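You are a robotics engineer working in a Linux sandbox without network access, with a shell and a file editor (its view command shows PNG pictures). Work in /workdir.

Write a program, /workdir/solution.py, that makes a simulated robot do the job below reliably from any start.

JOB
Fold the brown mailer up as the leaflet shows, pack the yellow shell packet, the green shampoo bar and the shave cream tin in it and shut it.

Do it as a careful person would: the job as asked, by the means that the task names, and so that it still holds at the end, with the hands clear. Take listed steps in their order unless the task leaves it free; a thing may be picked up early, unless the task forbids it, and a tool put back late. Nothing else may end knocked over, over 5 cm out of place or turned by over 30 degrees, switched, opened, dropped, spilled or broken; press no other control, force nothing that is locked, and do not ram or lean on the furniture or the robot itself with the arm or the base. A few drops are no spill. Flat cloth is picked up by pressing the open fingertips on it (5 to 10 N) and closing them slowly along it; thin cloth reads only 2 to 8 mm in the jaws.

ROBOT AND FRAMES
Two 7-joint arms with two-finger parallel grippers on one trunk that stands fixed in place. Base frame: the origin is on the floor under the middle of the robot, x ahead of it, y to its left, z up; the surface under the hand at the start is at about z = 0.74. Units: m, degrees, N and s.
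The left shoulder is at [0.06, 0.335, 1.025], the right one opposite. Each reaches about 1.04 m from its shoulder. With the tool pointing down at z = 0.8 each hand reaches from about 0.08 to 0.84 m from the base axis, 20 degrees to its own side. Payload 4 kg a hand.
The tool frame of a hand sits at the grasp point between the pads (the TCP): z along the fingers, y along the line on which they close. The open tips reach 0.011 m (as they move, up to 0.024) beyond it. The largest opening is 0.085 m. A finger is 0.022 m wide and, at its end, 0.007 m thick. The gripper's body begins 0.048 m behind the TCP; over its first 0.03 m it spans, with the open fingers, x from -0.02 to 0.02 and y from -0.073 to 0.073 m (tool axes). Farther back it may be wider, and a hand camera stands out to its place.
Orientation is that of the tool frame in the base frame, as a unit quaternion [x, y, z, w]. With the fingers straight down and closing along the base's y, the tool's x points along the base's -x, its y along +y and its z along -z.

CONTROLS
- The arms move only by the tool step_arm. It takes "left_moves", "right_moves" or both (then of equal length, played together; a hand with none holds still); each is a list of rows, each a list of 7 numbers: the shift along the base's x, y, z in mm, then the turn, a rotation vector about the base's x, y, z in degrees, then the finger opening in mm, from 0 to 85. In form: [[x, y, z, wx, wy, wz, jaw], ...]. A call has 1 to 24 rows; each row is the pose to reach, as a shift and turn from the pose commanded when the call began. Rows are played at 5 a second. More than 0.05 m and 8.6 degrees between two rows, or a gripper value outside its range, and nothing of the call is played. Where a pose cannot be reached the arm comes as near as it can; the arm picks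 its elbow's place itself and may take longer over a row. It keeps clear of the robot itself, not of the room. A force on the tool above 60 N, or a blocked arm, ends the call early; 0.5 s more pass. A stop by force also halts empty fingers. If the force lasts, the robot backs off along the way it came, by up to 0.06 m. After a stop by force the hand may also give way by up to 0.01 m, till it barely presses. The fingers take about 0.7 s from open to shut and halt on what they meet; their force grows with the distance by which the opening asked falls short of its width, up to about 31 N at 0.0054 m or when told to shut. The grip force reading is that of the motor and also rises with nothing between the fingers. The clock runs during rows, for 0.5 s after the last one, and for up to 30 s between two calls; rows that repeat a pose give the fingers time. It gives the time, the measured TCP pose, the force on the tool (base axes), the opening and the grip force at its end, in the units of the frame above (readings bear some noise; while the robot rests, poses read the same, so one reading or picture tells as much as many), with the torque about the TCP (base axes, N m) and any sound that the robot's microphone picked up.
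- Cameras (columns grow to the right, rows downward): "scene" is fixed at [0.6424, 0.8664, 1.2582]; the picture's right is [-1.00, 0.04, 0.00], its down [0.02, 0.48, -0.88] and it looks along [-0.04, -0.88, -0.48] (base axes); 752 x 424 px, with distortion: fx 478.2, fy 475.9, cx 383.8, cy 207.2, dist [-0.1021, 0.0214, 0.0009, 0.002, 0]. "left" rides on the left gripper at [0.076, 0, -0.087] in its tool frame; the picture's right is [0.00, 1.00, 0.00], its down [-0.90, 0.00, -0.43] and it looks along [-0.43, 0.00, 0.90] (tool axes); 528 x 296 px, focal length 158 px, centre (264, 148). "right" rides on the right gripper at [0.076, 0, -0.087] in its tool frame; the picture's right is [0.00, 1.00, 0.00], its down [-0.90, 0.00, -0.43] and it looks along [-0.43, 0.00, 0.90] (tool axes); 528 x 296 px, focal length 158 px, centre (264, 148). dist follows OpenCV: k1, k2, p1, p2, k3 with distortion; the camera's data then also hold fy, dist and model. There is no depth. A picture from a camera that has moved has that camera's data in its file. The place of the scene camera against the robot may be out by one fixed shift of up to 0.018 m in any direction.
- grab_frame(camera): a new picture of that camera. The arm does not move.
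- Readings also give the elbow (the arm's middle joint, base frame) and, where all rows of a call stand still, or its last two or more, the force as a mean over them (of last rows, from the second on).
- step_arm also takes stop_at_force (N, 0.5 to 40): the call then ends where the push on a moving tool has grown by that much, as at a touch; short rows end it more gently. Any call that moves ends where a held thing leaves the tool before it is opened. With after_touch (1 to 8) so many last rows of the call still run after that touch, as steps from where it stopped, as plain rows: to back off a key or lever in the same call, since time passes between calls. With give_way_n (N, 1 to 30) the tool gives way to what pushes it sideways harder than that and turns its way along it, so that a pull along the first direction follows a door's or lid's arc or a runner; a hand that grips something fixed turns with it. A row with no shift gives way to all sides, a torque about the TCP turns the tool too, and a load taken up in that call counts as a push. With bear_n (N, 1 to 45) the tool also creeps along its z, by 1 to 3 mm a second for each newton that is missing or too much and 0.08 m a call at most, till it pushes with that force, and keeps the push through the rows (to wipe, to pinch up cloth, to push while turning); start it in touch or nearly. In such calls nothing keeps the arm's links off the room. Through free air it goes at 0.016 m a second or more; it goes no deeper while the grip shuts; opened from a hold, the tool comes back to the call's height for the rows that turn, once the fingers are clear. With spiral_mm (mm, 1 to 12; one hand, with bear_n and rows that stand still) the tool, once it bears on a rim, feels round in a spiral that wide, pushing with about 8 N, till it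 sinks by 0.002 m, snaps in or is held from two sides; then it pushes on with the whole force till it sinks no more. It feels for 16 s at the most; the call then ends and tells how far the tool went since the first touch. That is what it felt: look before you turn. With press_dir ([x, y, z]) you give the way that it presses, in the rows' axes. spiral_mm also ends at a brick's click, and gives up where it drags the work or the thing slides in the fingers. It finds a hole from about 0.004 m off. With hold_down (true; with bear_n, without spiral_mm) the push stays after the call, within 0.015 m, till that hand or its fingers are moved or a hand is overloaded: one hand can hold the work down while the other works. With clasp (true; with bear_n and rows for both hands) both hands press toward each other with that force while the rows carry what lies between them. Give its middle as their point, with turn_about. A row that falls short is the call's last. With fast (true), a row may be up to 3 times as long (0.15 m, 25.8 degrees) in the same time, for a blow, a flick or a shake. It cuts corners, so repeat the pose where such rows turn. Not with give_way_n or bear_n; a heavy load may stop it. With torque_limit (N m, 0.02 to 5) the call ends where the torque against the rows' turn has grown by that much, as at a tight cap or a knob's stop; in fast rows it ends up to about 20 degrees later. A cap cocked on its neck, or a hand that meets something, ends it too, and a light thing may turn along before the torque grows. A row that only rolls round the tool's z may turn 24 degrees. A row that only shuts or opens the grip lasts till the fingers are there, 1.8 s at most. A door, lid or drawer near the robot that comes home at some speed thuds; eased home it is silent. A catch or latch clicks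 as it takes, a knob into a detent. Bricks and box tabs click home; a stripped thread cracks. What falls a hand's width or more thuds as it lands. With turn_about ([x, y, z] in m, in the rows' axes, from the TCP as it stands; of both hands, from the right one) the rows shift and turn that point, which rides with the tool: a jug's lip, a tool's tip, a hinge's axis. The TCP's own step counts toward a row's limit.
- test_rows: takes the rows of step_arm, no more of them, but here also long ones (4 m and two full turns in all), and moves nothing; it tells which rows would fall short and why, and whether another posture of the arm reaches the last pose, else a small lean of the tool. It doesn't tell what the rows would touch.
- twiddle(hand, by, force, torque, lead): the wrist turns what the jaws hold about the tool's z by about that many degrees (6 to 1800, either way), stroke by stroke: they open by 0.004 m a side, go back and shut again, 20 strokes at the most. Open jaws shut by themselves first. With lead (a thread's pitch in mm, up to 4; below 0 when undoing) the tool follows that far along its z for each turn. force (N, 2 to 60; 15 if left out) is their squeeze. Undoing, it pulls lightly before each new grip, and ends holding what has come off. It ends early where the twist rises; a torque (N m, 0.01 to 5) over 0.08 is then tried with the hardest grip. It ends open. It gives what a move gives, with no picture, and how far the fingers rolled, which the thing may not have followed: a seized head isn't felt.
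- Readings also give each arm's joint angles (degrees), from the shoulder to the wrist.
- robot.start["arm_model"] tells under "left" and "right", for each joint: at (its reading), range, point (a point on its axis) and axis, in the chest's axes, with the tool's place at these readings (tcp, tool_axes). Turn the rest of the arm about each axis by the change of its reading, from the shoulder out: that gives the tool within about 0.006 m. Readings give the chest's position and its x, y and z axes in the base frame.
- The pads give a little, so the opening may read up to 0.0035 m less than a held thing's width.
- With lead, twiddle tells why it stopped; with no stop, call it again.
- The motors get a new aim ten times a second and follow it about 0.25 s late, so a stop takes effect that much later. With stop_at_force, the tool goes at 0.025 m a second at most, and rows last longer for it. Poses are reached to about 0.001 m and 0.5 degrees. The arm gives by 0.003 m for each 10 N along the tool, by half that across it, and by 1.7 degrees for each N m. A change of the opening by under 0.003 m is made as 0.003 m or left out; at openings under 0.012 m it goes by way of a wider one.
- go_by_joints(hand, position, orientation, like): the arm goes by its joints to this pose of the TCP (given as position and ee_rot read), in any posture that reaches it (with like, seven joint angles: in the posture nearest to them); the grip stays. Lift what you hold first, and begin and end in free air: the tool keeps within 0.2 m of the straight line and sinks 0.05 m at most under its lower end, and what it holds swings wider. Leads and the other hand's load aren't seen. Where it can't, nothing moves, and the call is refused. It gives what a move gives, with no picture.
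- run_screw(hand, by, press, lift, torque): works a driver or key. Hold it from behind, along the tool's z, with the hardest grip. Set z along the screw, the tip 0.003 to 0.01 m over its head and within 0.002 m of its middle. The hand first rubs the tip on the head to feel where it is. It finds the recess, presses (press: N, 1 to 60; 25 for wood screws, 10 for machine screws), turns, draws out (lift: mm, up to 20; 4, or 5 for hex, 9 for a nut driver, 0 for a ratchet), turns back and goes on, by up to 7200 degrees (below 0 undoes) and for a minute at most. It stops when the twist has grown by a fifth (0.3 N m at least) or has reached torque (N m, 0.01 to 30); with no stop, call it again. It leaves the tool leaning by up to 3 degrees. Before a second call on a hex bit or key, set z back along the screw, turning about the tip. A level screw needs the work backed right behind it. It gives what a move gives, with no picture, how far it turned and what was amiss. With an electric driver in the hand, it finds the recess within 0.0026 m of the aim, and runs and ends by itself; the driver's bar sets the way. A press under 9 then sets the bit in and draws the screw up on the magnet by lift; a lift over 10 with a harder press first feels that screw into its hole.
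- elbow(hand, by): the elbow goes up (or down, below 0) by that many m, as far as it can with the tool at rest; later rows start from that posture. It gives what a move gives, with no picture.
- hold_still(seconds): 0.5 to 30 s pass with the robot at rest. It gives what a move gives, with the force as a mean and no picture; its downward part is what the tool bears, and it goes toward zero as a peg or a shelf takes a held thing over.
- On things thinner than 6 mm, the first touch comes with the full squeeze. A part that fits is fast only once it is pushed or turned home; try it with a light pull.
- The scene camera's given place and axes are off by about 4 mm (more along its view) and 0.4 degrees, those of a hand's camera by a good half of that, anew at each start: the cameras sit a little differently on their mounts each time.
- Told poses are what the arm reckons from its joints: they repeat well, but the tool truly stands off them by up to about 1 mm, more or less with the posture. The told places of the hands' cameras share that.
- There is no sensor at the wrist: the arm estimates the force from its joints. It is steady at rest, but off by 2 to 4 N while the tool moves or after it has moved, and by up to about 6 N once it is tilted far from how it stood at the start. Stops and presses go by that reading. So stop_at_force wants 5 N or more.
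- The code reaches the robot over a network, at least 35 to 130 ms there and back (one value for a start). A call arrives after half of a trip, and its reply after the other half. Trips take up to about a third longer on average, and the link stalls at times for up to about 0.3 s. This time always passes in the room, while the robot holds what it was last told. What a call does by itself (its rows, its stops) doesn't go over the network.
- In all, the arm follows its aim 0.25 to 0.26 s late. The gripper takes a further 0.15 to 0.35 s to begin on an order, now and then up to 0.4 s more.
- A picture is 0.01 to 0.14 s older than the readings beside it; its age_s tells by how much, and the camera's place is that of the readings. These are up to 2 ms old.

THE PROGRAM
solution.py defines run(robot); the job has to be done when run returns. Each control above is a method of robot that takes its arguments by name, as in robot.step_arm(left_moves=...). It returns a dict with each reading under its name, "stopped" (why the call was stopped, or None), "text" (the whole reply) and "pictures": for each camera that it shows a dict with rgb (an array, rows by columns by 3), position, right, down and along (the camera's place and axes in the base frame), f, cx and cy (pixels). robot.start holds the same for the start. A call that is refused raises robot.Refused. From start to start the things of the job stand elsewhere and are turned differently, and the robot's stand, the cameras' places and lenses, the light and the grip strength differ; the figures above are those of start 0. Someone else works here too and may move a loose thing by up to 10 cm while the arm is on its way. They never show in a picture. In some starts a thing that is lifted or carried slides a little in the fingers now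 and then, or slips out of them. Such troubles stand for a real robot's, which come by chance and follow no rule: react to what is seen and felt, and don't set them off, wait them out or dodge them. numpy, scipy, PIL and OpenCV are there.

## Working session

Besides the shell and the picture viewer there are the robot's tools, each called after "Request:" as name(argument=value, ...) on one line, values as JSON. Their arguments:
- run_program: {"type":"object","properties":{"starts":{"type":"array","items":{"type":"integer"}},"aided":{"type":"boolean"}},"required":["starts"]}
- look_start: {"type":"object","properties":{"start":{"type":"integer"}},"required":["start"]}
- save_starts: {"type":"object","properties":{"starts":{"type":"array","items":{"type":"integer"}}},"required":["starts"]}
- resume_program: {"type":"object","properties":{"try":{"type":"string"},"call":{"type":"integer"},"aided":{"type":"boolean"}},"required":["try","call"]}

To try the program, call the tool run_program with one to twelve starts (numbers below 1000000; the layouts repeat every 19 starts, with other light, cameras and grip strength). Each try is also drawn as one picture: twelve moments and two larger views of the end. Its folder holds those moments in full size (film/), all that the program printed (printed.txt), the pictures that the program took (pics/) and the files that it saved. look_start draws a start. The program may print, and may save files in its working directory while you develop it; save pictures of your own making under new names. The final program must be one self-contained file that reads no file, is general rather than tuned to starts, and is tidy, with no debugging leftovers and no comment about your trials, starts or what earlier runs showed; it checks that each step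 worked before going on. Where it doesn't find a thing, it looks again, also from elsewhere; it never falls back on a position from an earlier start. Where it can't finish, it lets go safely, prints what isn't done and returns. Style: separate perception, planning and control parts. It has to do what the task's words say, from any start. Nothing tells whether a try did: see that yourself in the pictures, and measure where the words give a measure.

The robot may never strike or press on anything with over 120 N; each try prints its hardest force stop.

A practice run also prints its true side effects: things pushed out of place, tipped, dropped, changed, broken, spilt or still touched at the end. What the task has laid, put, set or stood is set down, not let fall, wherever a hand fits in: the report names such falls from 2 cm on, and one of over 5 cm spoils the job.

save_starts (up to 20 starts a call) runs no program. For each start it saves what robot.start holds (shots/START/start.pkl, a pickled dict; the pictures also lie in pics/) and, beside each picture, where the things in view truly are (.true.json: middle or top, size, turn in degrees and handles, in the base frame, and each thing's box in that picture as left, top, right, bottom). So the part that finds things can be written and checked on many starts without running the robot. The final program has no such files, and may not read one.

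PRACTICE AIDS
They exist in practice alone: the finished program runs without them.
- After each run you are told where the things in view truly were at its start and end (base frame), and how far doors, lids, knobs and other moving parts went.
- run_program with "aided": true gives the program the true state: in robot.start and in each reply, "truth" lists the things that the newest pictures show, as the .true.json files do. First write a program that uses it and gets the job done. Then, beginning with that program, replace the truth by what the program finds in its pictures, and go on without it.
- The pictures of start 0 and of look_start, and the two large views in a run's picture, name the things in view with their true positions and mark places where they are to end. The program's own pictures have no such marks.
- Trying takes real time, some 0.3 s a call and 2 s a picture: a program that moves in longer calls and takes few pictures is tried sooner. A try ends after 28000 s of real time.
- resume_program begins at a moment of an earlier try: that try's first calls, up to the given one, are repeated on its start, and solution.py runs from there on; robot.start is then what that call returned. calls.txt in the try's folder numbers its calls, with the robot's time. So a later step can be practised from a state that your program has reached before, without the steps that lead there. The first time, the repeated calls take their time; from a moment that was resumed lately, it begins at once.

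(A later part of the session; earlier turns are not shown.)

```bash
cd /workdir; cat src/10_geometry.py src/20_perception.py
```

```text
"""Fold the brown mailer, pack the three goods in it and shut it.

Lengths are in mm and angles in degrees. The mailer's own frame has its origin on the table under
the middle of the floor panel, x toward the right side wall, y toward the lid and z up.

Parts: geometry and models, perception, planning, control, and the job that ties them together.
"""
from collections import namedtuple
import re

import cv2
import numpy as np
from scipy.spatial.transform import Rotation

# ======================================================================================
# Geometry and models
# ======================================================================================

X, Y, Z = np.eye(3)
TABLE = 740.0
SIDE = {-1: 'left', 1: 'right'}
END = {-1: 'front', 1: 'back'}


def vec(*values):
    return np.array(values, float)


def unit(v):
    return np.asarray(v, float) / np.linalg.norm(v)


def cos_sin(angle):
    return np.cos(np.radians(angle)), np.sin(np.radians(angle))


def heading(azimuth):
    return vec(*cos_sin(azimuth), 0)


def azimuth_of(v):
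    return np.degrees(np.arctan2(v[1], v[0]))


def wrap(angle, period=360.0):
    return (angle + period / 2) % period - period / 2


def rot(axis, angle):
    x, y, z = unit(axis)
    c, s = cos_sin(angle)
    k = np.array([[0, -z, y], [z, 0, -x], [-y, x, 0]])
    return np.eye(3) + s * k + (1 - c) * k @ k


def turn_between(start, end):
    """Rotation vector in degrees that takes the axes start to the axes end."""
    return Rotation.from_matrix(end @ start.T).as_rotvec(degrees=True)


def turned(rotation_vector):
    return Rotation.from_rotvec(rotation_vector, degrees=True).as_matrix()


def rectangle(x0, x1, y0, y1):
    return [(x0, y0), (x1, y0), (x1, y1), (x0, y1)]


def round_outline(radius, corners=20):
    return [radius * vec(*cos_sin(a)) for a in np.arange(corners) * 360 / corners]


def rim_points(outline, spacing):
    """Points along a counter-clockwise outline, and the outline's direction at each."""
    points, directions = [], []
    for a, b in zip(outline, np.roll(outline, -1, 0)):
        count = max(1, round(np.linalg.norm(b - a) / spacing))
        points += [a + (b - a) * (i + 0.5) / count for i in range(count)]
        directions += [unit(b - a)] * count
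    return np.array(points), np.array(directions)


class Slab:
    """A flat piece of some thickness, which may hang on a hinge of its parent piece."""

    def __init__(self, outline, thickness, parent=None, hinge=(0, 0), axis=X):
        outline = np.array(outline, float)
        if cv2.contourArea(outline.astype(np.float32), True) < 0:
            outline = outline[::-1]
        self.outline, self.thickness = outline, thickness
        self.parent, self.hinge, self.axis = parent, vec(*hinge, thickness / 2), axis
        heights = (0, thickness)
        self.corners = np.array([(x, y, z) for z in heights for x, y in outline])
        points, directions = rim_points(outline, 5.0)
        self.samples = np.array([(x, y, z) for z in heights for x, y in points])
        self.along = np.array([(x, y, 0) for _ in heights for x, y in directions])
        self.outward = np.cross(self.along, Z)


class Body:
    """Hinged slabs at some place. Its state holds x, y, z, yaw, pitch and each hinge's angle."""

    def __init__(self, slabs, colour, **state):
        self.slabs, self.colour = slabs, colour
        self.state = dict.fromkeys(['x', 'y', 'yaw', 'pitch', *slabs], 0.0)
        self.state.update({'z': TABLE, **state})

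    @property
    def origin(self):
        return vec(self.state['x'], self.state['y'], self.state['z'])

    @property
    def axes(self):
        return rot(Z, self.state['yaw']) @ rot(Y, self.state['pitch'])

    def copy(self, changes=()):
        return Body(self.slabs, self.colour, **{**self.state, **dict(changes)})

    def to_base(self, points):
        return np.asarray(points, float) @ self.axes.T + self.origin

    def to_own(self, points):
        return (np.asarray(points, float) - self.origin) @ self.axes

    def frames(self):
        """Each slab's axes and origin in the base frame."""
        frames = {None: (self.axes, self.origin)}
        for name, slab in self.slabs.items():
            axes, origin = frames[slab.parent]
            if self.state[name]:
                fold = rot(slab.axis, self.state[name])
                axes, origin = axes @ fold, origin + axes @ (slab.hinge - fold @ slab.hinge)
            frames[name] = (axes, origin)
        return frames

    def corners(self):
        frames = self.frames()
        return [slab.corners @ frames[name][0].T + frames[name][1] for name, slab in self.slabs.items()]


CARD = 3.0
FLOOR_X, FLOOR_Y = 98.3, 59.0
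WALL = 71.0
EAR_X = 95.0
STRIP = 7.0
CHAIN_END = 245.5
LID, LID_X = 114.6, 87.0
TUCK_X = 83.0


def mailer_panels():
    """The die-cut blank, with the hinge of each panel."""
    def mirrored(points, sx, sy=1):
        return [(sx * x, sy * y) for x, y in points]

    def symmetric(points):
        return points + mirrored(points, -1)[::-1]

    top, roll, lid_end = FLOOR_Y + WALL, FLOOR_X + WALL, FLOOR_Y + WALL + LID
    front = symmetric([(EAR_X, -FLOOR_Y), (EAR_X, -top), (10, -top), (7, 7 - top), (2, 10 - top)])
    tuck = symmetric([(TUCK_X, lid_end), (TUCK_X, 290), (77, 304), (64, 309)])
    ear = [(EAR_X, 61.5), (146, 61.5), (150, 65), (150, 112), (125, 126), (EAR_X, 127.5)]
    inner = [(roll + STRIP, -55.5), (CHAIN_END, -53), (CHAIN_END, -43), (248, -41), (248, -21), (CHAIN_END, -19)]
    inner += mirrored(inner, 1, -1)[::-1]
    wing = [(LID_X, 131), (100, 134), (120, 145), (135, 160), (150, 180), (150, 216), (LID_X, 238)]
    panels = {
        'floor': Slab(rectangle(-FLOOR_X, FLOOR_X, -FLOOR_Y, FLOOR_Y), CARD),
        'front': Slab(front, CARD, 'floor', (0, -FLOOR_Y), -X),
        'back': Slab(rectangle(-EAR_X, EAR_X, FLOOR_Y, top), CARD, 'floor', (0, FLOOR_Y), X),
        'lid': Slab(rectangle(-LID_X, LID_X, top, lid_end), CARD, 'back', (0, top), X),
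        'tuck': Slab(tuck, CARD, 'lid', (0, lid_end), X)}
    for sx, side in SIDE.items():
        def hung(outline, parent, x, sy=1):
            return Slab(mirrored(outline, sx, sy), CARD, parent, (sx * x, 0), -sx * Y)
        for sy, end in END.items():
            panels[f'{side} {end} ear'] = hung(ear, end, EAR_X, sy)
        panels[f'{side} wall'] = hung(rectangle(FLOOR_X, roll, -60, 60), 'floor', FLOOR_X)
        panels[f'{side} strip'] = hung(rectangle(roll, roll + STRIP, -56, 56), f'{side} wall', roll)
        panels[f'{side} inner wall'] = hung(inner, f'{side} strip', roll + STRIP)
        panels[f'{side} wing'] = hung(wing, 'lid', LID_X)
    return panels


Good = namedtuple('Good', 'name colour outline width height round')
GOODS = (Good('yellow shell packet', 'yellow', rectangle(-50, 50, -26, 26), 52, 17, False),
         Good('green shampoo bar', 'green', rectangle(-37.5, 37.5, -22.5, 22.5), 45, 16, False),
         Good('shave cream tin', 'white', round_outline(27), 54, 16, True))
BOARD = Slab(rectangle(-70, 70, -125, 125), 8.0)

PAD_HALF, PAD, FINGER = 11.0, 7.0, 14.5


def tip_beyond_tcp(jaw):
    """How far the fingertips stand beyond the TCP; they swing on 57.5 mm links."""
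    return np.sqrt(57.5 ** 2 - (jaw / 2 - 5.7) ** 2) - 33.0


# ======================================================================================
# Perception
# ======================================================================================

BALL = np.array([rot(Z, turn) @ rot(Y, tilt) @ X for turn in range(0, 360, 30) for tilt in range(-75, 90, 30)])
MOUNT = tuple(f'mount {axis}' for axis in ('x', 'y', 'z', 'rx', 'ry', 'rz'))


def ramp(value, low, high):
    return np.clip((value - low) / (high - low), 0, 1)


class Camera:
    """What is learnt about one camera: its colour cast and how far it sits off its told place."""

    def __init__(self, picture):
        rgb = picture['rgb'].reshape(-1, 3).astype(float)
        rgb = rgb[(rgb.min(1) > 90) & (rgb.max(1) < 245)]
        chroma = np.log(rgb[:, :2] / rgb[:, 1:])
        grey = np.median(chroma[np.abs(chroma).sum(1) < 0.3], axis=0)
        for radius in (0.08, 0.05, 0.03):
            grey = np.median(chroma[np.linalg.norm(chroma - grey, axis=1) < radius], axis=0)
        self.gain = np.exp([-grey[0], 0, grey[1]]).astype(np.float32)
        self.state = dict.fromkeys(MOUNT, 0.0)


class View:
    """One picture: its projection, and maps of how far each pixel has each colour of interest."""

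    NEAR = 15.0

    def __init__(self, picture, camera, blockers=()):
        self.camera = camera
        self.position = 1000 * np.asarray(picture['position'])
        self.told_axes = np.column_stack([picture[k] for k in ('right', 'down', 'along')])
        self.focal = picture['f']
        self.centre = vec(picture['cx'], picture['cy']) - 0.5
        self.height, self.width = picture['rgb'].shape[:2]
        self.remount()
        rgb = cv2.GaussianBlur(picture['rgb'].astype(np.float32), (0, 0), 0.6) * camera.gain + 6
        red, green, blue = rgb.transpose(2, 0, 1)
        warm, yellow = np.log(red / green), np.log(green / blue)
        tan = yellow + 0.5 * warm
        plain = (np.abs(warm) < 0.07) & (np.abs(yellow) < 0.1)
        grey = np.percentile(green[plain], 75) if plain.any() else 160.0
        dark = (green < 0.47 * max(grey, 140)) & (cv2.blur(tan, (3, 3)) < 0.13)
        self.known = ~self.robot_mask(dark, blockers)
        self.light = green / grey
        self.shade = {
            'card': np.minimum(tan, 0.45) / 0.3 * ramp(warm, 0.0, 0.05),
            'yellow': ramp(yellow - warm, 0.08, 0.5) * ramp(warm, -0.06, 0.0),
            'green': ramp(-warm, 0.0, 0.2) * ramp(yellow, 0.04, 0.14),
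            'white': cv2.morphologyEx(ramp(self.light, 0.7, 1.5) * ramp(np.hypot(warm, yellow), 0.2, 0.1),
                                      cv2.MORPH_CLOSE, np.ones((5, 5), np.uint8)),
            'board': ramp(self.light, 0.85, 0.6) * ramp(warm, 0.03, 0.1)}
        self._votes = {}

    def robot_mask(self, dark, blockers):
        """Where the robot hides the scene: the balls given, and what is dark and joins them or the gripper."""
        blocked = np.zeros(dark.shape, np.uint8)
        for centre, radius in blockers:
            ball = self.to_camera(centre) + radius * BALL
            pixels = self.to_pixels(ball[ball[:, 2] > self.NEAR])
            if len(pixels) > 2:
                cv2.fillConvexPoly(blocked, cv2.convexHull(np.round(pixels).astype(np.int32)), 1)
        labels = cv2.connectedComponents(blocked | dark)[1]
        robot = np.isin(labels, np.union1d(labels[-1], labels[blocked > 0])) & (labels > 0)
        return cv2.dilate(robot.astype(np.uint8), np.ones((3, 3), np.uint8)) > 0

    def remount(self):
        mount = vec(*self.camera.state.values())
        self.origin = self.position + self.told_axes @ mount[:3]
        self.axes = self.told_axes @ turned(mount[3:])

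    def to_camera(self, points):
        return (np.asarray(points, float) - self.origin) @ self.axes

    def to_pixels(self, points):
        return points[..., :2] / np.maximum(points[..., 2:], 1.0) * self.focal + self.centre

    def project(self, points):
        return self.to_pixels(self.to_camera(points))

    def read(self, image, pixels):
        """Values of an image at pixels (rows of points), 0 outside it."""
        return cv2.remap(image.astype(np.float32), pixels.astype(np.float32), None, cv2.INTER_LINEAR)

    def in_front(self, polygon):
        """The part of a polygon in camera coordinates that lies before the lens."""
        kept = []
        for a, b in zip(polygon, np.roll(polygon, -1, 0)):
            if a[2] >= self.NEAR:
                kept.append(a)
            if (a[2] >= self.NEAR) != (b[2] >= self.NEAR):
                kept.append(a + (b - a) * (self.NEAR - a[2]) / (b[2] - a[2]))
        return np.array(kept).reshape(-1, 3)

    def silhouette(self, body, scale):
        """The body's mask in this picture, enlarged by scale."""
        mask = np.zeros((int(self.height * scale), int(self.width * scale)), np.uint8)
        for corners in body.corners():
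            points = self.to_camera(corners)
            count = len(points) // 2
            faces = [points[:count], points[count:]]
            if scale > 1 or len(body.slabs) == 1:
                faces += [points[[i, (i + 1) % count, count + (i + 1) % count, count + i]] for i in range(count)]
            for face in faces:
                if face[:, 2].min() < self.NEAR:
                    face = self.in_front(face)
                if len(face):
                    pixels = (self.to_pixels(face) + 0.5) * scale - 0.5
                    cv2.fillPoly(mask, [np.round(pixels * 8).astype(np.int32)], 1, shift=3)
        return mask

    def votes(self, colour, scale):
        """Per pixel: 1 for that colour, -1 for any other, 0 where the robot hides the scene."""
        if (colour, scale) not in self._votes:
            votes = (2 * ramp(self.shade[colour], 0.45, 0.75) - 1) * self.known
            size = (int(self.width * scale), int(self.height * scale))
            self._votes[colour, scale] = cv2.resize(votes.astype(np.float32), size, interpolation=cv2.INTER_AREA)
        return self._votes[colour, scale]


def coverage(body, views, scale=0.5):
    """Pixels of the body's colour inside its silhouettes, less those of other colours."""
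    return sum(float(view.votes(body.colour, scale)[view.silhouette(body, scale) > 0].sum())
               for view in views) / scale ** 2


def climb(body, views, steps, rounds=4, scale=0.25):
    """Pattern search for the best coverage over the named parts of the state."""
    best = coverage(body, views, scale)
    for level in range(rounds):
        improved = True
        while improved:
            improved = False
            for name, step in steps.items():
                for sign in (1, -1):
                    trial = body.copy({name: body.state[name] + sign * step / 2 ** level})
                    score = coverage(trial, views, scale)
                    if score > best + 1:
                        body, best, improved = trial, score, True
    return best, body


def scan(body, views, name, angles, expected):
    """The angle of one hinge that explains the pictures best; the expected one where they do not tell."""
    return max([expected, *angles], key=lambda angle: coverage(body.copy({name: angle}), views)
               - 4 * min(abs(angle - expected), 30))


class Outline:
    """Points of a body that lie on its silhouette in one view, matched to the picture's edges."""

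    def __init__(self, body, view, search):
        self.view = view
        slabs = body.slabs.values()
        self.slab = np.concatenate([[i] * len(slab.samples) for i, slab in enumerate(slabs)])
        self.local = np.vstack([slab.samples for slab in slabs])
        along, outward = (np.vstack([getattr(slab, k) for slab in slabs]) for k in ('along', 'outward'))
        points = self.placed(body)
        pixels = view.project(points)
        tangent = view.project(self.placed(body, along)) - pixels
        length = np.linalg.norm(tangent, axis=1, keepdims=True)
        normal = tangent[:, ::-1] * (1, -1) / np.maximum(length, 1e-6)
        normal *= np.sign(((view.project(self.placed(body, outward)) - pixels) * normal).sum(1, keepdims=True))
        keep = (view.to_camera(points)[:, 2] > 2 * view.NEAR) & (length[:, 0] > 0.15)

        def across(offsets):
            return pixels[:, None] + normal[:, None] * np.asarray(offsets, float)[:, None]
        filled = view.read(view.silhouette(body, 3), (across([-3, -1.5, 0.6, 2, 4]) + 0.5) * 3 - 0.5)
        keep &= (filled[:, :2].min(1) > 0.9) & (filled[:, 2:].max(1) < 0.3)
        keep &= view.read(view.known, across([-3, -1, 1, 3])).min(1) > 0.99

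        offsets = np.arange(-search - 2, search + 2.25, 0.5)
        profile = view.read(view.shade[body.colour], across(offsets))
        profile[view.read(view.known, across(offsets)) < 0.99] = np.nan
        windows = np.lib.stride_tricks.sliding_window_view(profile, 9, axis=1)
        inside, outside = windows[..., :4].mean(2), windows[..., 5:].mean(2)
        drop = np.nan_to_num((inside - outside) * (inside > 0.55))
        best = np.clip((drop * (1 - 0.3 * np.abs(offsets[4:-4]) / search)).argmax(1), 1, drop.shape[1] - 2)
        before, peak, after = (drop[np.arange(len(best)), best + i] for i in (-1, 0, 1))
        shift = np.clip(0.5 * (before - after) / np.minimum(before - 2 * peak + after, -1e-6), -1, 1)
        self.slab, self.local, self.normal = self.slab[keep], self.local[keep], normal[keep]
        self.found = (peak > 0.22)[keep]
        self.target = (pixels + normal * (offsets[best + 4] + 0.5 * shift)[:, None])[keep]

    def placed(self, body, shift=0.0):
        frames = list(body.frames().values())[1:]
        axes, origins = (np.array([frame[i] for frame in frames])[self.slab] for i in (0, 1))
        return np.einsum('nij,nj->ni', axes, self.local + shift) + origins

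    def misfit(self, body):
        self.view.remount()
        return ((self.view.project(self.placed(body)) - self.target) * self.normal).sum(1)


Fit = namedtuple('Fit', 'body agreement count spread')


def refine(body, views, spreads, cameras=(), searches=(7, 5, 3, 2)):
    """Fits the named parts of the body's state, and the cameras' mounts, to the silhouette edges.

    spreads says how far each part may be off. The result tells what share of the expected edge
    points the pictures confirm, how many these are and how well each part is determined.
    """
    body = body.copy()
    free = [(body.state, name, spread, body.state[name]) for name, spread in spreads.items()]
    for camera in cameras:
        free += [(camera.state, name, spread, 0.0) for name, spread in zip(MOUNT, (2.5, 2.5, 3, 0.3, 0.3, 0.3))]
    stiffness = np.diag([entry[2] ** -2.0 for entry in free])
    for search in searches:
        outlines = [Outline(body, view, search) for view in views]
        found = np.concatenate([outline.found for outline in outlines])

        def misfit():
            return np.concatenate([outline.misfit(body) for outline in outlines])
        error, slopes = misfit(), []
        for state, name, _, _ in free:
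            state[name] += 0.05
            slopes.append((misfit() - error) / 0.05)
            state[name] -= 0.05
        slopes = np.array(slopes).T
        drift = vec(*(state[name] - prior for state, name, _, prior in free))
        step = np.zeros(len(free))
        for width in search * vec(1, 0.6, 0.4, 0.3, 0.25):
            weight = found / (1 + ((error + slopes @ step) / width) ** 2) ** 2 / 1.5
            information = slopes.T @ (slopes * weight[:, None]) + stiffness
            step = -np.linalg.solve(information, slopes.T @ (weight * error) + stiffness @ drift)
        for (state, name, _, _), change in zip(free, step):
            state[name] += change
        error = misfit()
    confirmed = int((found & (np.abs(error) < 1.3)).sum())
    spread = dict(zip(spreads, np.sqrt(np.diag(np.linalg.inv(information)))))
    return Fit(body, confirmed / max(len(found), 1), confirmed, spread)


class Plan:
    """The pictures laid out on a level plane, as seen from above."""

    CELL = 3.0
    LOW, HIGH = vec(100, -650), vec(950, 700)

    def __init__(self, views, height):
        xs, ys = (np.arange(low, high, self.CELL) for low, high in zip(self.LOW, self.HIGH))
        self.points = np.stack([*np.meshgrid(xs, ys, indexing='ij'), np.full((len(xs), len(ys)), height)], -1)
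        self.seen = []
        for view in views:
            local = view.to_camera(self.points)
            pixels = view.to_pixels(local)
            weight = view.read(view.known, pixels) * (local[..., 2] > view.NEAR)
            self.seen.append((view, pixels, weight * (300 / np.linalg.norm(local, axis=-1)) ** 4))

    def mean(self, image_of):
        """The mean of a map over the views that show each cell, the nearest counting most."""
        total = sum(weight for _, _, weight in self.seen)
        return sum(weight * view.read(image_of(view), pixels)
                   for view, pixels, weight in self.seen) / np.maximum(total, 1e-6)

    def place(self, index):
        return self.LOW + self.CELL * np.asarray(index, float)

    def distance(self, point):
        return np.linalg.norm(self.points[..., :2] - point[:2], axis=-1)

    def match(self, image, body, yaws, allowed=True):
        """The flat body where the image is brightest in it and darkest around it, and that contrast."""
        outlines = [slab.outline for slab in body.slabs.values()]
        half = int(np.linalg.norm(np.vstack(outlines), axis=1).max() / self.CELL) + 6
        padded = np.pad(image.astype(np.float32), half)
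        best = (-np.inf,)
        for yaw in yaws:
            stamp = np.zeros((2 * half + 1,) * 2, np.float32)
            for outline in outlines:
                cells = (outline @ rot(Z, yaw)[:2, :2].T / self.CELL + half)[:, ::-1]
                cv2.fillPoly(stamp, [np.round(cells).astype(np.int32)], 1.0)
            ring = cv2.dilate(stamp, np.ones((9, 9), np.uint8)) - cv2.dilate(stamp, np.ones((3, 3), np.uint8))
            score = cv2.matchTemplate(padded, stamp / stamp.sum() - ring / ring.sum(), cv2.TM_CCORR) * allowed
            index = np.unravel_index(score.argmax(), score.shape)
            best = max(best, (float(score[index]), *self.place(index), yaw))
        return best[0], body.copy(zip(PLACE, best[1:]))


PLACE = {'x': 15, 'y': 15, 'yaw': 8}


def find_blank(views):
    plan = Plan(views, TABLE + CARD)
    card = plan.mean(lambda view: view.votes('card', 1)) / 2
    contrast, blank = plan.match(card, Body(mailer_panels(), 'card'), range(-180, 180, 4))
    fit = refine(blank, views, PLACE)
    return fit.body if contrast > 0.35 and fit.agreement > 0.4 else None


def hinge_range(name):
    low, high = (-60, 110) if 'ear' in name else (-20, 100) if name == 'lid' else (0, 125)
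    return np.arange(low, high + 1, 6.0)


def track_mailer(mailer, views, expected):
    """Fits the mailer anew. expected names the hinges that were worked on and their likely angles."""
    def fitted(body):
        for name, angle in expected.items():
            body = body.copy({name: scan(body, views, name, hinge_range(name), angle)})
        free = {name: 5 for name in body.slabs if body.state[name] or name in expected}
        return refine(body, views, {**PLACE, **free})
    mailer = mailer.copy(expected)
    fit = fitted(mailer)
    if fit.agreement < 0.5:
        offsets = np.arange(-120, 121, 30)
        moved = [mailer.copy({'x': mailer.state['x'] + x, 'y': mailer.state['y'] + y}) for x in offsets for y in offsets]
        moved.sort(key=lambda body: -coverage(body, views, 0.25))
        found = max((climb(body, views, {'x': 16, 'y': 16, 'yaw': 12}) for body in moved[:3]), key=lambda best: best[0])
        fit = max(fit, fitted(found[1]), key=lambda candidate: candidate.count)
    return fit


def find_table_edge(views):
    """The x at which the dark floor gives way to the table top."""
    plan = Plan(views, TABLE)
    light = plan.mean(lambda view: np.minimum(view.light, 1.0))
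    card = plan.mean(lambda view: view.votes('card', 1)) > 0
    step = (light[4:] - light[:-4]) * (light[:-4] > 0.05) * ~card[4:]
    ahead = plan.points[2:-2, 0, 0]
    return ahead[np.argmax(np.clip(step, 0, 0.3)[:, np.abs(plan.points[0, :, 1]) < 400].sum(1) * (ahead < 480))]


def good_body(good, **state):
    return Body({'good': Slab(good.outline, good.height)}, good.colour, **state)


def find_good(good, views, floor, near=None, radius=0.0, rise=0.01):
    """A good that lies flat within rise of the height floor, and within radius of near if that is given."""
    plan = Plan(views, floor + good.height)
    image = plan.mean(lambda view: view.shade[good.colour])
    yaws = [0] if good.round else range(-90, 90, 6)
    contrast, body = plan.match(image, good_body(good, z=floor), yaws, near is None or plan.distance(near) < radius)
    fit = refine(body, views, {'x': 10, 'y': 10, 'z': rise, 'yaw': 0.01 if good.round else 10}, searches=(5, 3, 2))
    return fit.body if contrast > 0.25 and fit.agreement > 0.5 and fit.count >= 10 else None


def find_board(views):
    """The dark board under the coloured goods, which count as part of it."""
    floor = TABLE + BOARD.thickness
    lying = [body for body in (find_good(good, views, floor) for good in GOODS[:2]) if body]
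    if not lying:
        return None
    plan = Plan(views, floor)
    image = plan.mean(lambda view: np.max([view.shade[colour] for colour in ('board', 'yellow', 'green')], 0))
    contrast, board = plan.match(image, Body({'board': BOARD}, 'board'), range(-90, 90, 3),
                                 plan.distance(lying[-1].origin) < 120)
    return board if contrast > 0.3 else None
```

```bash
cd /workdir; cat src/30_planning.py
```

```text
# ======================================================================================
# Planning: fingertip paths in the mailer's frame. sx is -1 for its left side and 1 for its
# right, sy is -1 for its front and 1 for its back.
# ======================================================================================

# point is the place of the middle between the fingertips, shifted by offset along the tool's axes.
Pose = namedtuple('Pose', 'point axes jaw offset', defaults=(vec(0, 0, 0),))
# Poses that are passed in one go, with so many mm and degrees to a row.
Stroke = namedtuple('Stroke', 'poses speed turn', defaults=(40, 8))

HALF = CARD / 2
RIM = 74.0
ABOVE_RIM = 105.0
SHOULDER = vec(60, 335)
ARM_POSTURE = [0, 30, -30, 85, 20, 70, -30]


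def at(x, y, z, axes, jaw=0):
    return Pose(vec(x, y, z), axes, jaw)


def shifted(pose, x, y, z):
    return pose._replace(point=pose.point + vec(x, y, z))


def outward(sx):
    return 90 - 90 * sx


def tool_axes(fingers, camera):
    return np.column_stack([camera, np.cross(fingers, camera), fingers])


def down(camera, lean=0, toward=0):
    """Fingers down with the camera at one azimuth, the wrist then leaned toward another."""
    return rot(heading(toward + 90), lean) @ tool_axes(-Z, heading(camera))


def slanted(camera, *wrist):
    """As down, with the wrist in a given direction from the fingertips."""
    return down(camera, np.degrees(np.arccos(unit(wrist)[2])), azimuth_of(wrist))


def standoff(axes, normal, fingers=(-1, 1)):
    """How far the ends of the shut fingers stand out from their middle against a face's normal."""
    corners = [(x, finger * y, z) for x in (-PAD_HALF, PAD_HALF) for finger in fingers
               for y, z in ((0, 0), (PAD, 0), (FINGER, -6.5))]
    return (-(corners @ axes.T) @ normal).max()


def against(point, normal, axes, gap=0.0):
    """Shut fingers on the face of a panel whose middle plane passes the point."""
    return Pose(point + normal * (HALF + gap + standoff(axes, normal)), axes, 0)


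def finger_against(point, normal, axes, finger, jaw, gap=0.0):
    """One finger of an open hand on the face of a panel; finger is its sign along the tool's y."""
    tip = point + normal * (HALF + gap + standoff(axes, normal, [finger]))
    return Pose(tip, axes, jaw, Y * finger * jaw / 2)


def finger_toward(axes, direction):
    return 1 if axes[:, 1] @ direction > 0 else -1


def end_wall(sy, angle, radius, x):
    """A point of the front or back wall at a fold angle, and the normal of its outer face."""
    c, s = cos_sin(angle)
    return vec(x, sy * (FLOOR_Y + radius * c), HALF + radius * s), vec(0, sy * s, -c)


def side_wall(sx, angle, radius, y=0):
    c, s = cos_sin(angle)
    return vec(sx * (FLOOR_X + radius * c), y, HALF + radius * s), vec(sx * s, 0, -c)


def lid_plane(angle):
    """The lid's hinge, the direction along the lid and its inner normal, at a fold angle."""
    c, s = cos_sin(angle)
    return vec(0, 60, 72.5), vec(0, -s, c), vec(0, -c, -s)


def tuck_flap(lid, tuck, radius, x):
    hinge, along, _ = lid_plane(lid)
    _, flap, inner = lid_plane(lid + tuck)
    return hinge + along * LID + flap * radius + X * x, -inner


def lookout(index):
    """Poses in the base frame from which the two cameras survey the table."""
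    x, y, z, azimuth = ((500, 0, 200, 0), (600, -100, 260, 0), (450, 0, 280, 60))[index]
    return {'left': at(x, y + 250, z, down(azimuth), 85), 'right': at(x - 30, y - 170, z, down(azimuth), 85)}


def clearance(mailer, board):
    """The least distance on the table between the mailer and the board."""
    frames = mailer.frames()
    points = np.vstack([slab.samples @ frames[name][0].T + frames[name][1] for name, slab in mailer.slabs.items()])
    beyond = np.abs(board.to_own(points)[:, :2]) - BOARD.outline.max(0)
    return (np.linalg.norm(np.maximum(beyond, 0), axis=1) + np.minimum(beyond.max(1), 0)).min()


def work_place(mailer, board, table_edge):
    """Square to the robot, where both hands reach all flaps and have room beside the board."""
    flat = mailer.copy(dict.fromkeys(mailer.slabs, 0.0))
    for y in range(150, 340, 5):
        x = max(np.clip(table_edge + 228, 445, 485 - 0.6 * np.clip(y - 240, 0, 60)), table_edge + 105)
        if clearance(flat.copy({'x': x, 'y': y, 'yaw': -90}), board) > 34:
            break
    return vec(x, y, -90)


def slide_grips(places, table_edge):
    """Two spots on the flat blank, far apart, that are on the table and within reach at all places."""
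    spots = [vec(sx * x, y, 0) for sx in SIDE for x, y in ((133, 0), (120, 95), (120, -92), (50, 0), (50, -95), (50, 95))]

    def usable(sx):
        tracks = [np.array([place.to_base(spot) for place in places]) for spot in spots]
        reaches = [np.linalg.norm(track[:, :2] - SHOULDER * (1, -sx), axis=1) for track in tracks]
        return [(spot, track) for spot, track, reach in zip(spots, tracks, reaches)
                if track[:, 0].min() > table_edge + 40 and 290 < reach.min() and reach.max() < 700]
    pairs = [(min(np.linalg.norm(left - right), 260) + 0.3 * (left_track - right_track)[:, 1].min(), left, right)
             for left, left_track in usable(-1) for right, right_track in usable(1)
             if np.linalg.norm(left - right) > 180 and (left_track - right_track)[:, 1].min() > 130]
    return dict(zip(SIDE.values(), max(pairs, key=lambda pair: pair[0])[1:])) if pairs else {'left': vec(0, 20, 0)}


def slide_route(mailer, goal, board):
    """Places (x, y, yaw) through which the mailer slides to the goal without sweeping the board."""
    start = vec(*(mailer.state[name] for name in PLACE))
    change = vec(*(goal - start)[:2], wrap(goal[2] - start[2]))

    def route(bulge):
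        return [start + change * t + Y * bulge * np.sin(np.pi * t) ** 0.5 for t in np.linspace(0, 1, 9)[1:-1]]

    def room(bulge):
        return min(clearance(mailer.copy(zip(PLACE, place)), board) for place in route(bulge))
    bulge = next((bulge for bulge in range(0, 100, 10) if room(bulge) > 18), 100)
    return route(bulge) + [start + change]


def pry(edge, azimuth, side, radius, jaw, overlap, roll, advance=0):
    """Gets a fingertip under the edge of a flap that lies flat on the table.

    One fingertip is pressed against the edge and lifts it by friction as the hand rolls over the
    other, which lies toward side. A small turn puts that other one into the gap, and the hand
    leans back over it. Returns the pose over the edge and the strokes from there.
    """
    normal, edge, span = heading(azimuth), vec(*edge, 0), jaw + PAD
    upright, swing = down(azimuth + 180), np.degrees(2.6 / span)
    lifter = vec(PAD_HALF, -finger_toward(upright, side) * span / 2, 0)
    wedge = vec(PAD_HALF, -lifter[1], -span * np.tan(np.radians(roll)))
    corners = np.array([(x, y, 0) for x in (-PAD_HALF, PAD_HALF) for y in (-jaw / 2 - PAD, jaw / 2 + PAD)])

    def axes(yaw, rolled, lean):
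        return (rot(np.cross(Z, normal), lean) @ rot(np.cross(Z, side), rolled)
                @ rot(np.cross(side, normal), yaw) @ upright)

    def skimming(tool, offset):
        return -((corners - offset) @ tool.T)[:, 2].min()

    def lifted(depth, z):
        return edge - normal * (depth + radius - np.sqrt(radius ** 2 - z ** 2)) + Z * z
    level = axes(swing, 0, 0)
    push = [Pose(edge + normal * gap, level, jaw, lifter) for gap in (4, -overlap)]
    lift = []
    for t in np.linspace(0, 1, 7):
        tool = axes(swing, roll * t, 5 * t * t)
        lift.append(Pose(lifted(overlap + advance * t, skimming(tool, lifter)), tool, jaw, lifter))
    tool = axes(0, roll, 5)
    gap = lift[-1].point + tool @ (wedge - lifter)
    swap = [lift[-1]._replace(axes=tool), Pose(gap - normal * advance / 4, axes(-swing, roll, 7), jaw, wedge)]
    lean = []
    for t in np.linspace(0, 1, 7)[1:]:
        tool = axes(-1.5 * swing, roll * (1 - t), 7 + 28 * t)
        z = max(gap[2], 0.5 + skimming(tool, wedge))
        lean.append(Pose(lifted(overlap * (1 - t / 2) + 1.25 * advance, z) + side * span, tool, jaw, wedge))
    ready = Pose(edge + normal * 6 + Z * 5, level, jaw, lifter)
    return ready, [Stroke(push, 4), Stroke(lift, 3, 1.5), Stroke(swap, 40, 2), Stroke(lean, 40, 4)]


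def raise_front(overlap):
    """From flat to 60 degrees."""
    ready, strokes = pry((18, -FLOOR_Y - WALL), 270, X, WALL, 30, overlap, 12)
    under, axes = strokes[-1].poses[-1], down(90, 38, 270)
    poses = [Pose(under.point + vec(0, 3, 6), axes, 0, vec(PAD_HALF, 0, under.offset[2] - 3))]
    for angle in (30, 40, 52):
        point, normal = end_wall(-1, angle, WALL, 45)
        poses.append(Pose(point + normal * HALF, axes, 0, vec(PAD_HALF, 0, -13)))
    return ready, strokes + [Stroke(poses + [push_front(60)])]


def push_front(angle):
    return against(*end_wall(-1, angle, 60, 30), down(90, max(30, 44 - angle / 10), 270))


def carry_back(angle, lean=70):
    """The back wall and lid at an angle, with the tuck flap's left edge lying on the fingers."""
    point, normal = end_wall(1, angle, 207, -TUCK_X)
    c, s = cos_sin(angle)
    thickness = FINGER * s + PAD_HALF * abs(c) / cos_sin(lean)[1]
    return Pose(point + normal * (HALF + thickness), down(0, lean, 180), 0, -22 * Z)


def raise_back(overlap):
    """From flat to 50 degrees."""
    ready, strokes = pry((-TUCK_X, 283), 180, -Y, 1e4, 20, overlap, 13, advance=4)
    return ready, strokes + [Stroke([carry_back(12, 50), carry_back(22, 60), carry_back(35, 68), carry_back(50)], 40, 5)]


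def push_end(sy, angle, x=None, radius=60):
    """The left hand on the outside of the front or back wall."""
    axes, middle = (slanted(0, -0.35, 0.42, 0.84), 0) if sy > 0 else (slanted(0, -0.5, -0.2, 0.84), -20)
    return against(*end_wall(sy, angle, radius, middle if x is None else x), axes)


def push_ear(sx, sy, angle, gap=0):
    """A hand that reaches in low from the side, on the outer face of an ear."""
    c, s = cos_sin(angle)
    wrist = outward(sx) + sx * sy * 12 * (1 - np.clip(angle / 130, 0, 1))
    axes = down(wrist + 180, 60, wrist) if sy > 0 else down(wrist + 180 - 25 * sx, 55, wrist)
    return against(vec(sx * (EAR_X + 29 * c), sy * (60 - 29 * s), 16), vec(sx * s, sy * c, 0), axes, gap)


def push_side(sx, angle, radius):
    return against(*side_wall(sx, angle, radius), down(outward(sx) + 180, 45, outward(sx)))


def raise_side(sx, overlap):
    """From flat to 55 degrees."""
    length = CHAIN_END - FLOOR_X
    ready, strokes = pry((sx * CHAIN_END, -11), outward(sx), Y, length, 15, overlap, 17, advance=2)
    poses = []
    for angle, depth in ((12, 12), (20, 16), (32, 18), (45, 20)):
        point, normal = side_wall(sx, angle, length)
        poses.append(Pose(point + normal * HALF, down(outward(sx) + 180, 45, outward(sx)), 0, vec(PAD_HALF, 0, -depth)))
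    return ready, strokes + [Stroke(poses + [push_side(sx, 55, 120)], 40, 5)]


ROLL_Y = -8
WALL_FACE = FLOOR_X + 2.5


def astride(sx, lean=0):
    """Jaws across a side wall, with the camera tipped away from the lid."""
    return rot(X, 18) @ down(90, lean, outward(sx))


def roll_over(sx):
    """One finger rolls the inner wall over and down while the other keeps the side wall upright."""
    def rolled(angle, radius, lean, jaw=None):
        (c, s), (strip_c, strip_s) = cos_sin(angle), cos_sin(min(angle, 90))
        point = vec(sx * (FLOOR_X - STRIP * strip_s - radius * s), ROLL_Y, HALF + WALL + STRIP * strip_c + radius * c)
        axes, normal = astride(sx, lean), vec(sx * c, 0, s)
        finger = finger_toward(axes, -sx * X)
        if jaw is None:
            jaw = (WALL_FACE - sx * finger_against(point, normal, axes, finger, 0).point[0]) / cos_sin(lean)[0]
        return finger_against(point, normal, axes, finger, jaw)
    climb_up = [against(*side_wall(sx, 90, 90, ROLL_Y), down(outward(sx) + 180, 40, outward(sx))),
                against(*side_wall(sx, 90, 95, ROLL_Y), astride(sx, 35))]
    over = ((0, 16, 35, 15), (25, 16, 35, 22), (50, 15, 30, 29), (75, 15, 25, 31), (95, 15, 20), (110, 16, 15))
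    into = ((122, 22, 10), (132, 32, 5), (142, 45, 0), (152, 54, 0))
    return [Stroke(climb_up), Stroke([rolled(*step) for step in over], 6), Stroke([rolled(*step) for step in into], 6)]


def pinch_wall(sx, z, jaw, span=None):
    """Jaws on both faces of a side wall, placed as if the outer one touched at the opening span."""
    return at(sx * (WALL_FACE - (span or jaw) / 2), ROLL_Y, z, astride(sx), jaw)


def lock_tabs(sx):
    """Pinches the double wall low down, so that the tabs slide along the floor into their slots."""
    return [Stroke([pinch_wall(sx, 14, 36), pinch_wall(sx, 10, 30)], 4),
            Stroke([pinch_wall(sx, 10, 24)] + [pinch_wall(sx, 11, 20)] * 2, 4),
            Stroke([pinch_wall(sx, 11, 14, 16)] * 3, 4),
            Stroke([pinch_wall(sx, 11, 0, 12)] * 6, 4)]


def grasp_azimuth(good, body, mailer):
    """The camera's azimuth with the jaws across a good's width, well inside the wrist's range."""
    return 180 if good.round else (body.state['yaw'] - mailer.state['yaw'] - 30) % 180 + 30


def grip_tuck(lid, angle, reach, jaw):
    """The left hand level beside the lid, its jaws across the tuck flap."""
    return Pose(tuck_flap(lid, angle, 35, -reach)[0], rot(X, lid + angle) @ tool_axes(X, -Z), jaw)


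def fold_wing(sx, lid):
    """The front finger swings the wing round, then both pinch it against the lid.

    Returns the pose to start from, the strokes up to the pinch and the way out.
    """
    axes, jaw = down(outward(sx), 65, outward(sx)), 46
    hinge, along, inner = lid_plane(lid)
    root, front = hinge + along * 48 + X * sx * LID_X, finger_toward(axes, -Y)

    def swung(angle, gap=0):
        c, s = cos_sin(angle)
        return finger_against(root + 38 * (X * sx * c + inner * s), X * sx * s - inner * c, axes, front, jaw, gap)

    def pinched(depth, opening, slack=0):
        return Pose(root - X * sx * depth - inner * (HALF + slack), axes, opening, -Y * front * opening / 2)
    strokes = [Stroke([swung(angle) for angle in range(0, 91, 15)], 8),
               Stroke([pinched(15, jaw, 7), pinched(30, jaw - 4, 3)], 8),
               Stroke([pinched(32, opening) for opening in (32, 22, 16, 12, 12)])]
    way_out = [pinched(32, 20), pinched(30, 40, 3)] + [pinched(depth, jaw, 7) for depth in (30, 10, -15, -80)]
    return swung(0, 15), strokes, Stroke(way_out, 15)


def shut_lid(lid, tuck):
    """One fingertip on the lid and one on the tuck flap steer the flap in behind the front wall.

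    Returns the pose to start from and the strokes from there.
    """
    x, axes = 10, down(0, 12, 0)

    def on_tuck(lid_angle, tuck_angle, radius, gap=0, jaw=62):
        point, normal = tuck_flap(lid_angle, tuck_angle, radius, x)
        return Pose(point + normal * (HALF + gap) + Y * jaw / 2, axes, jaw, X * PAD_HALF)

    def on_both(lid_angle, tuck_angle, setback, radius, gap=0):
        hinge, along, inner = lid_plane(lid_angle)
        rear = hinge + along * (LID - setback) - inner * HALF + X * x
        point, normal = tuck_flap(lid_angle, tuck_angle, radius, x)
        front = point + normal * (HALF + gap)
        span = rear - front
        return Pose((rear + front) / 2, rot(X, azimuth_of(span[1:])) @ axes, np.linalg.norm(span), X * PAD_HALF)
    return on_tuck(lid, tuck, 33, 15), [
        Stroke([on_tuck(lid, tuck, 33), on_tuck(0, 85, 35), on_tuck(6, 102, 36)], 8),
        Stroke([on_both(12, 102, 14, 36), on_both(22, 104, 20, 37)], 8),
        Stroke([on_both(35, 108, 26, 38), on_both(48, 113, 30, 38)], 8),
        Stroke([on_both(56, 113, 30, 38), on_both(64, 112, 30, 36)], 5),
        Stroke([on_both(70, 107, 30, 32), on_both(74, 100, 28, 28, 8)], 5),
        Stroke([on_both(82, 95, 25, 18, 20), on_both(88, 90, 22, 8, 30)], 5)]
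```

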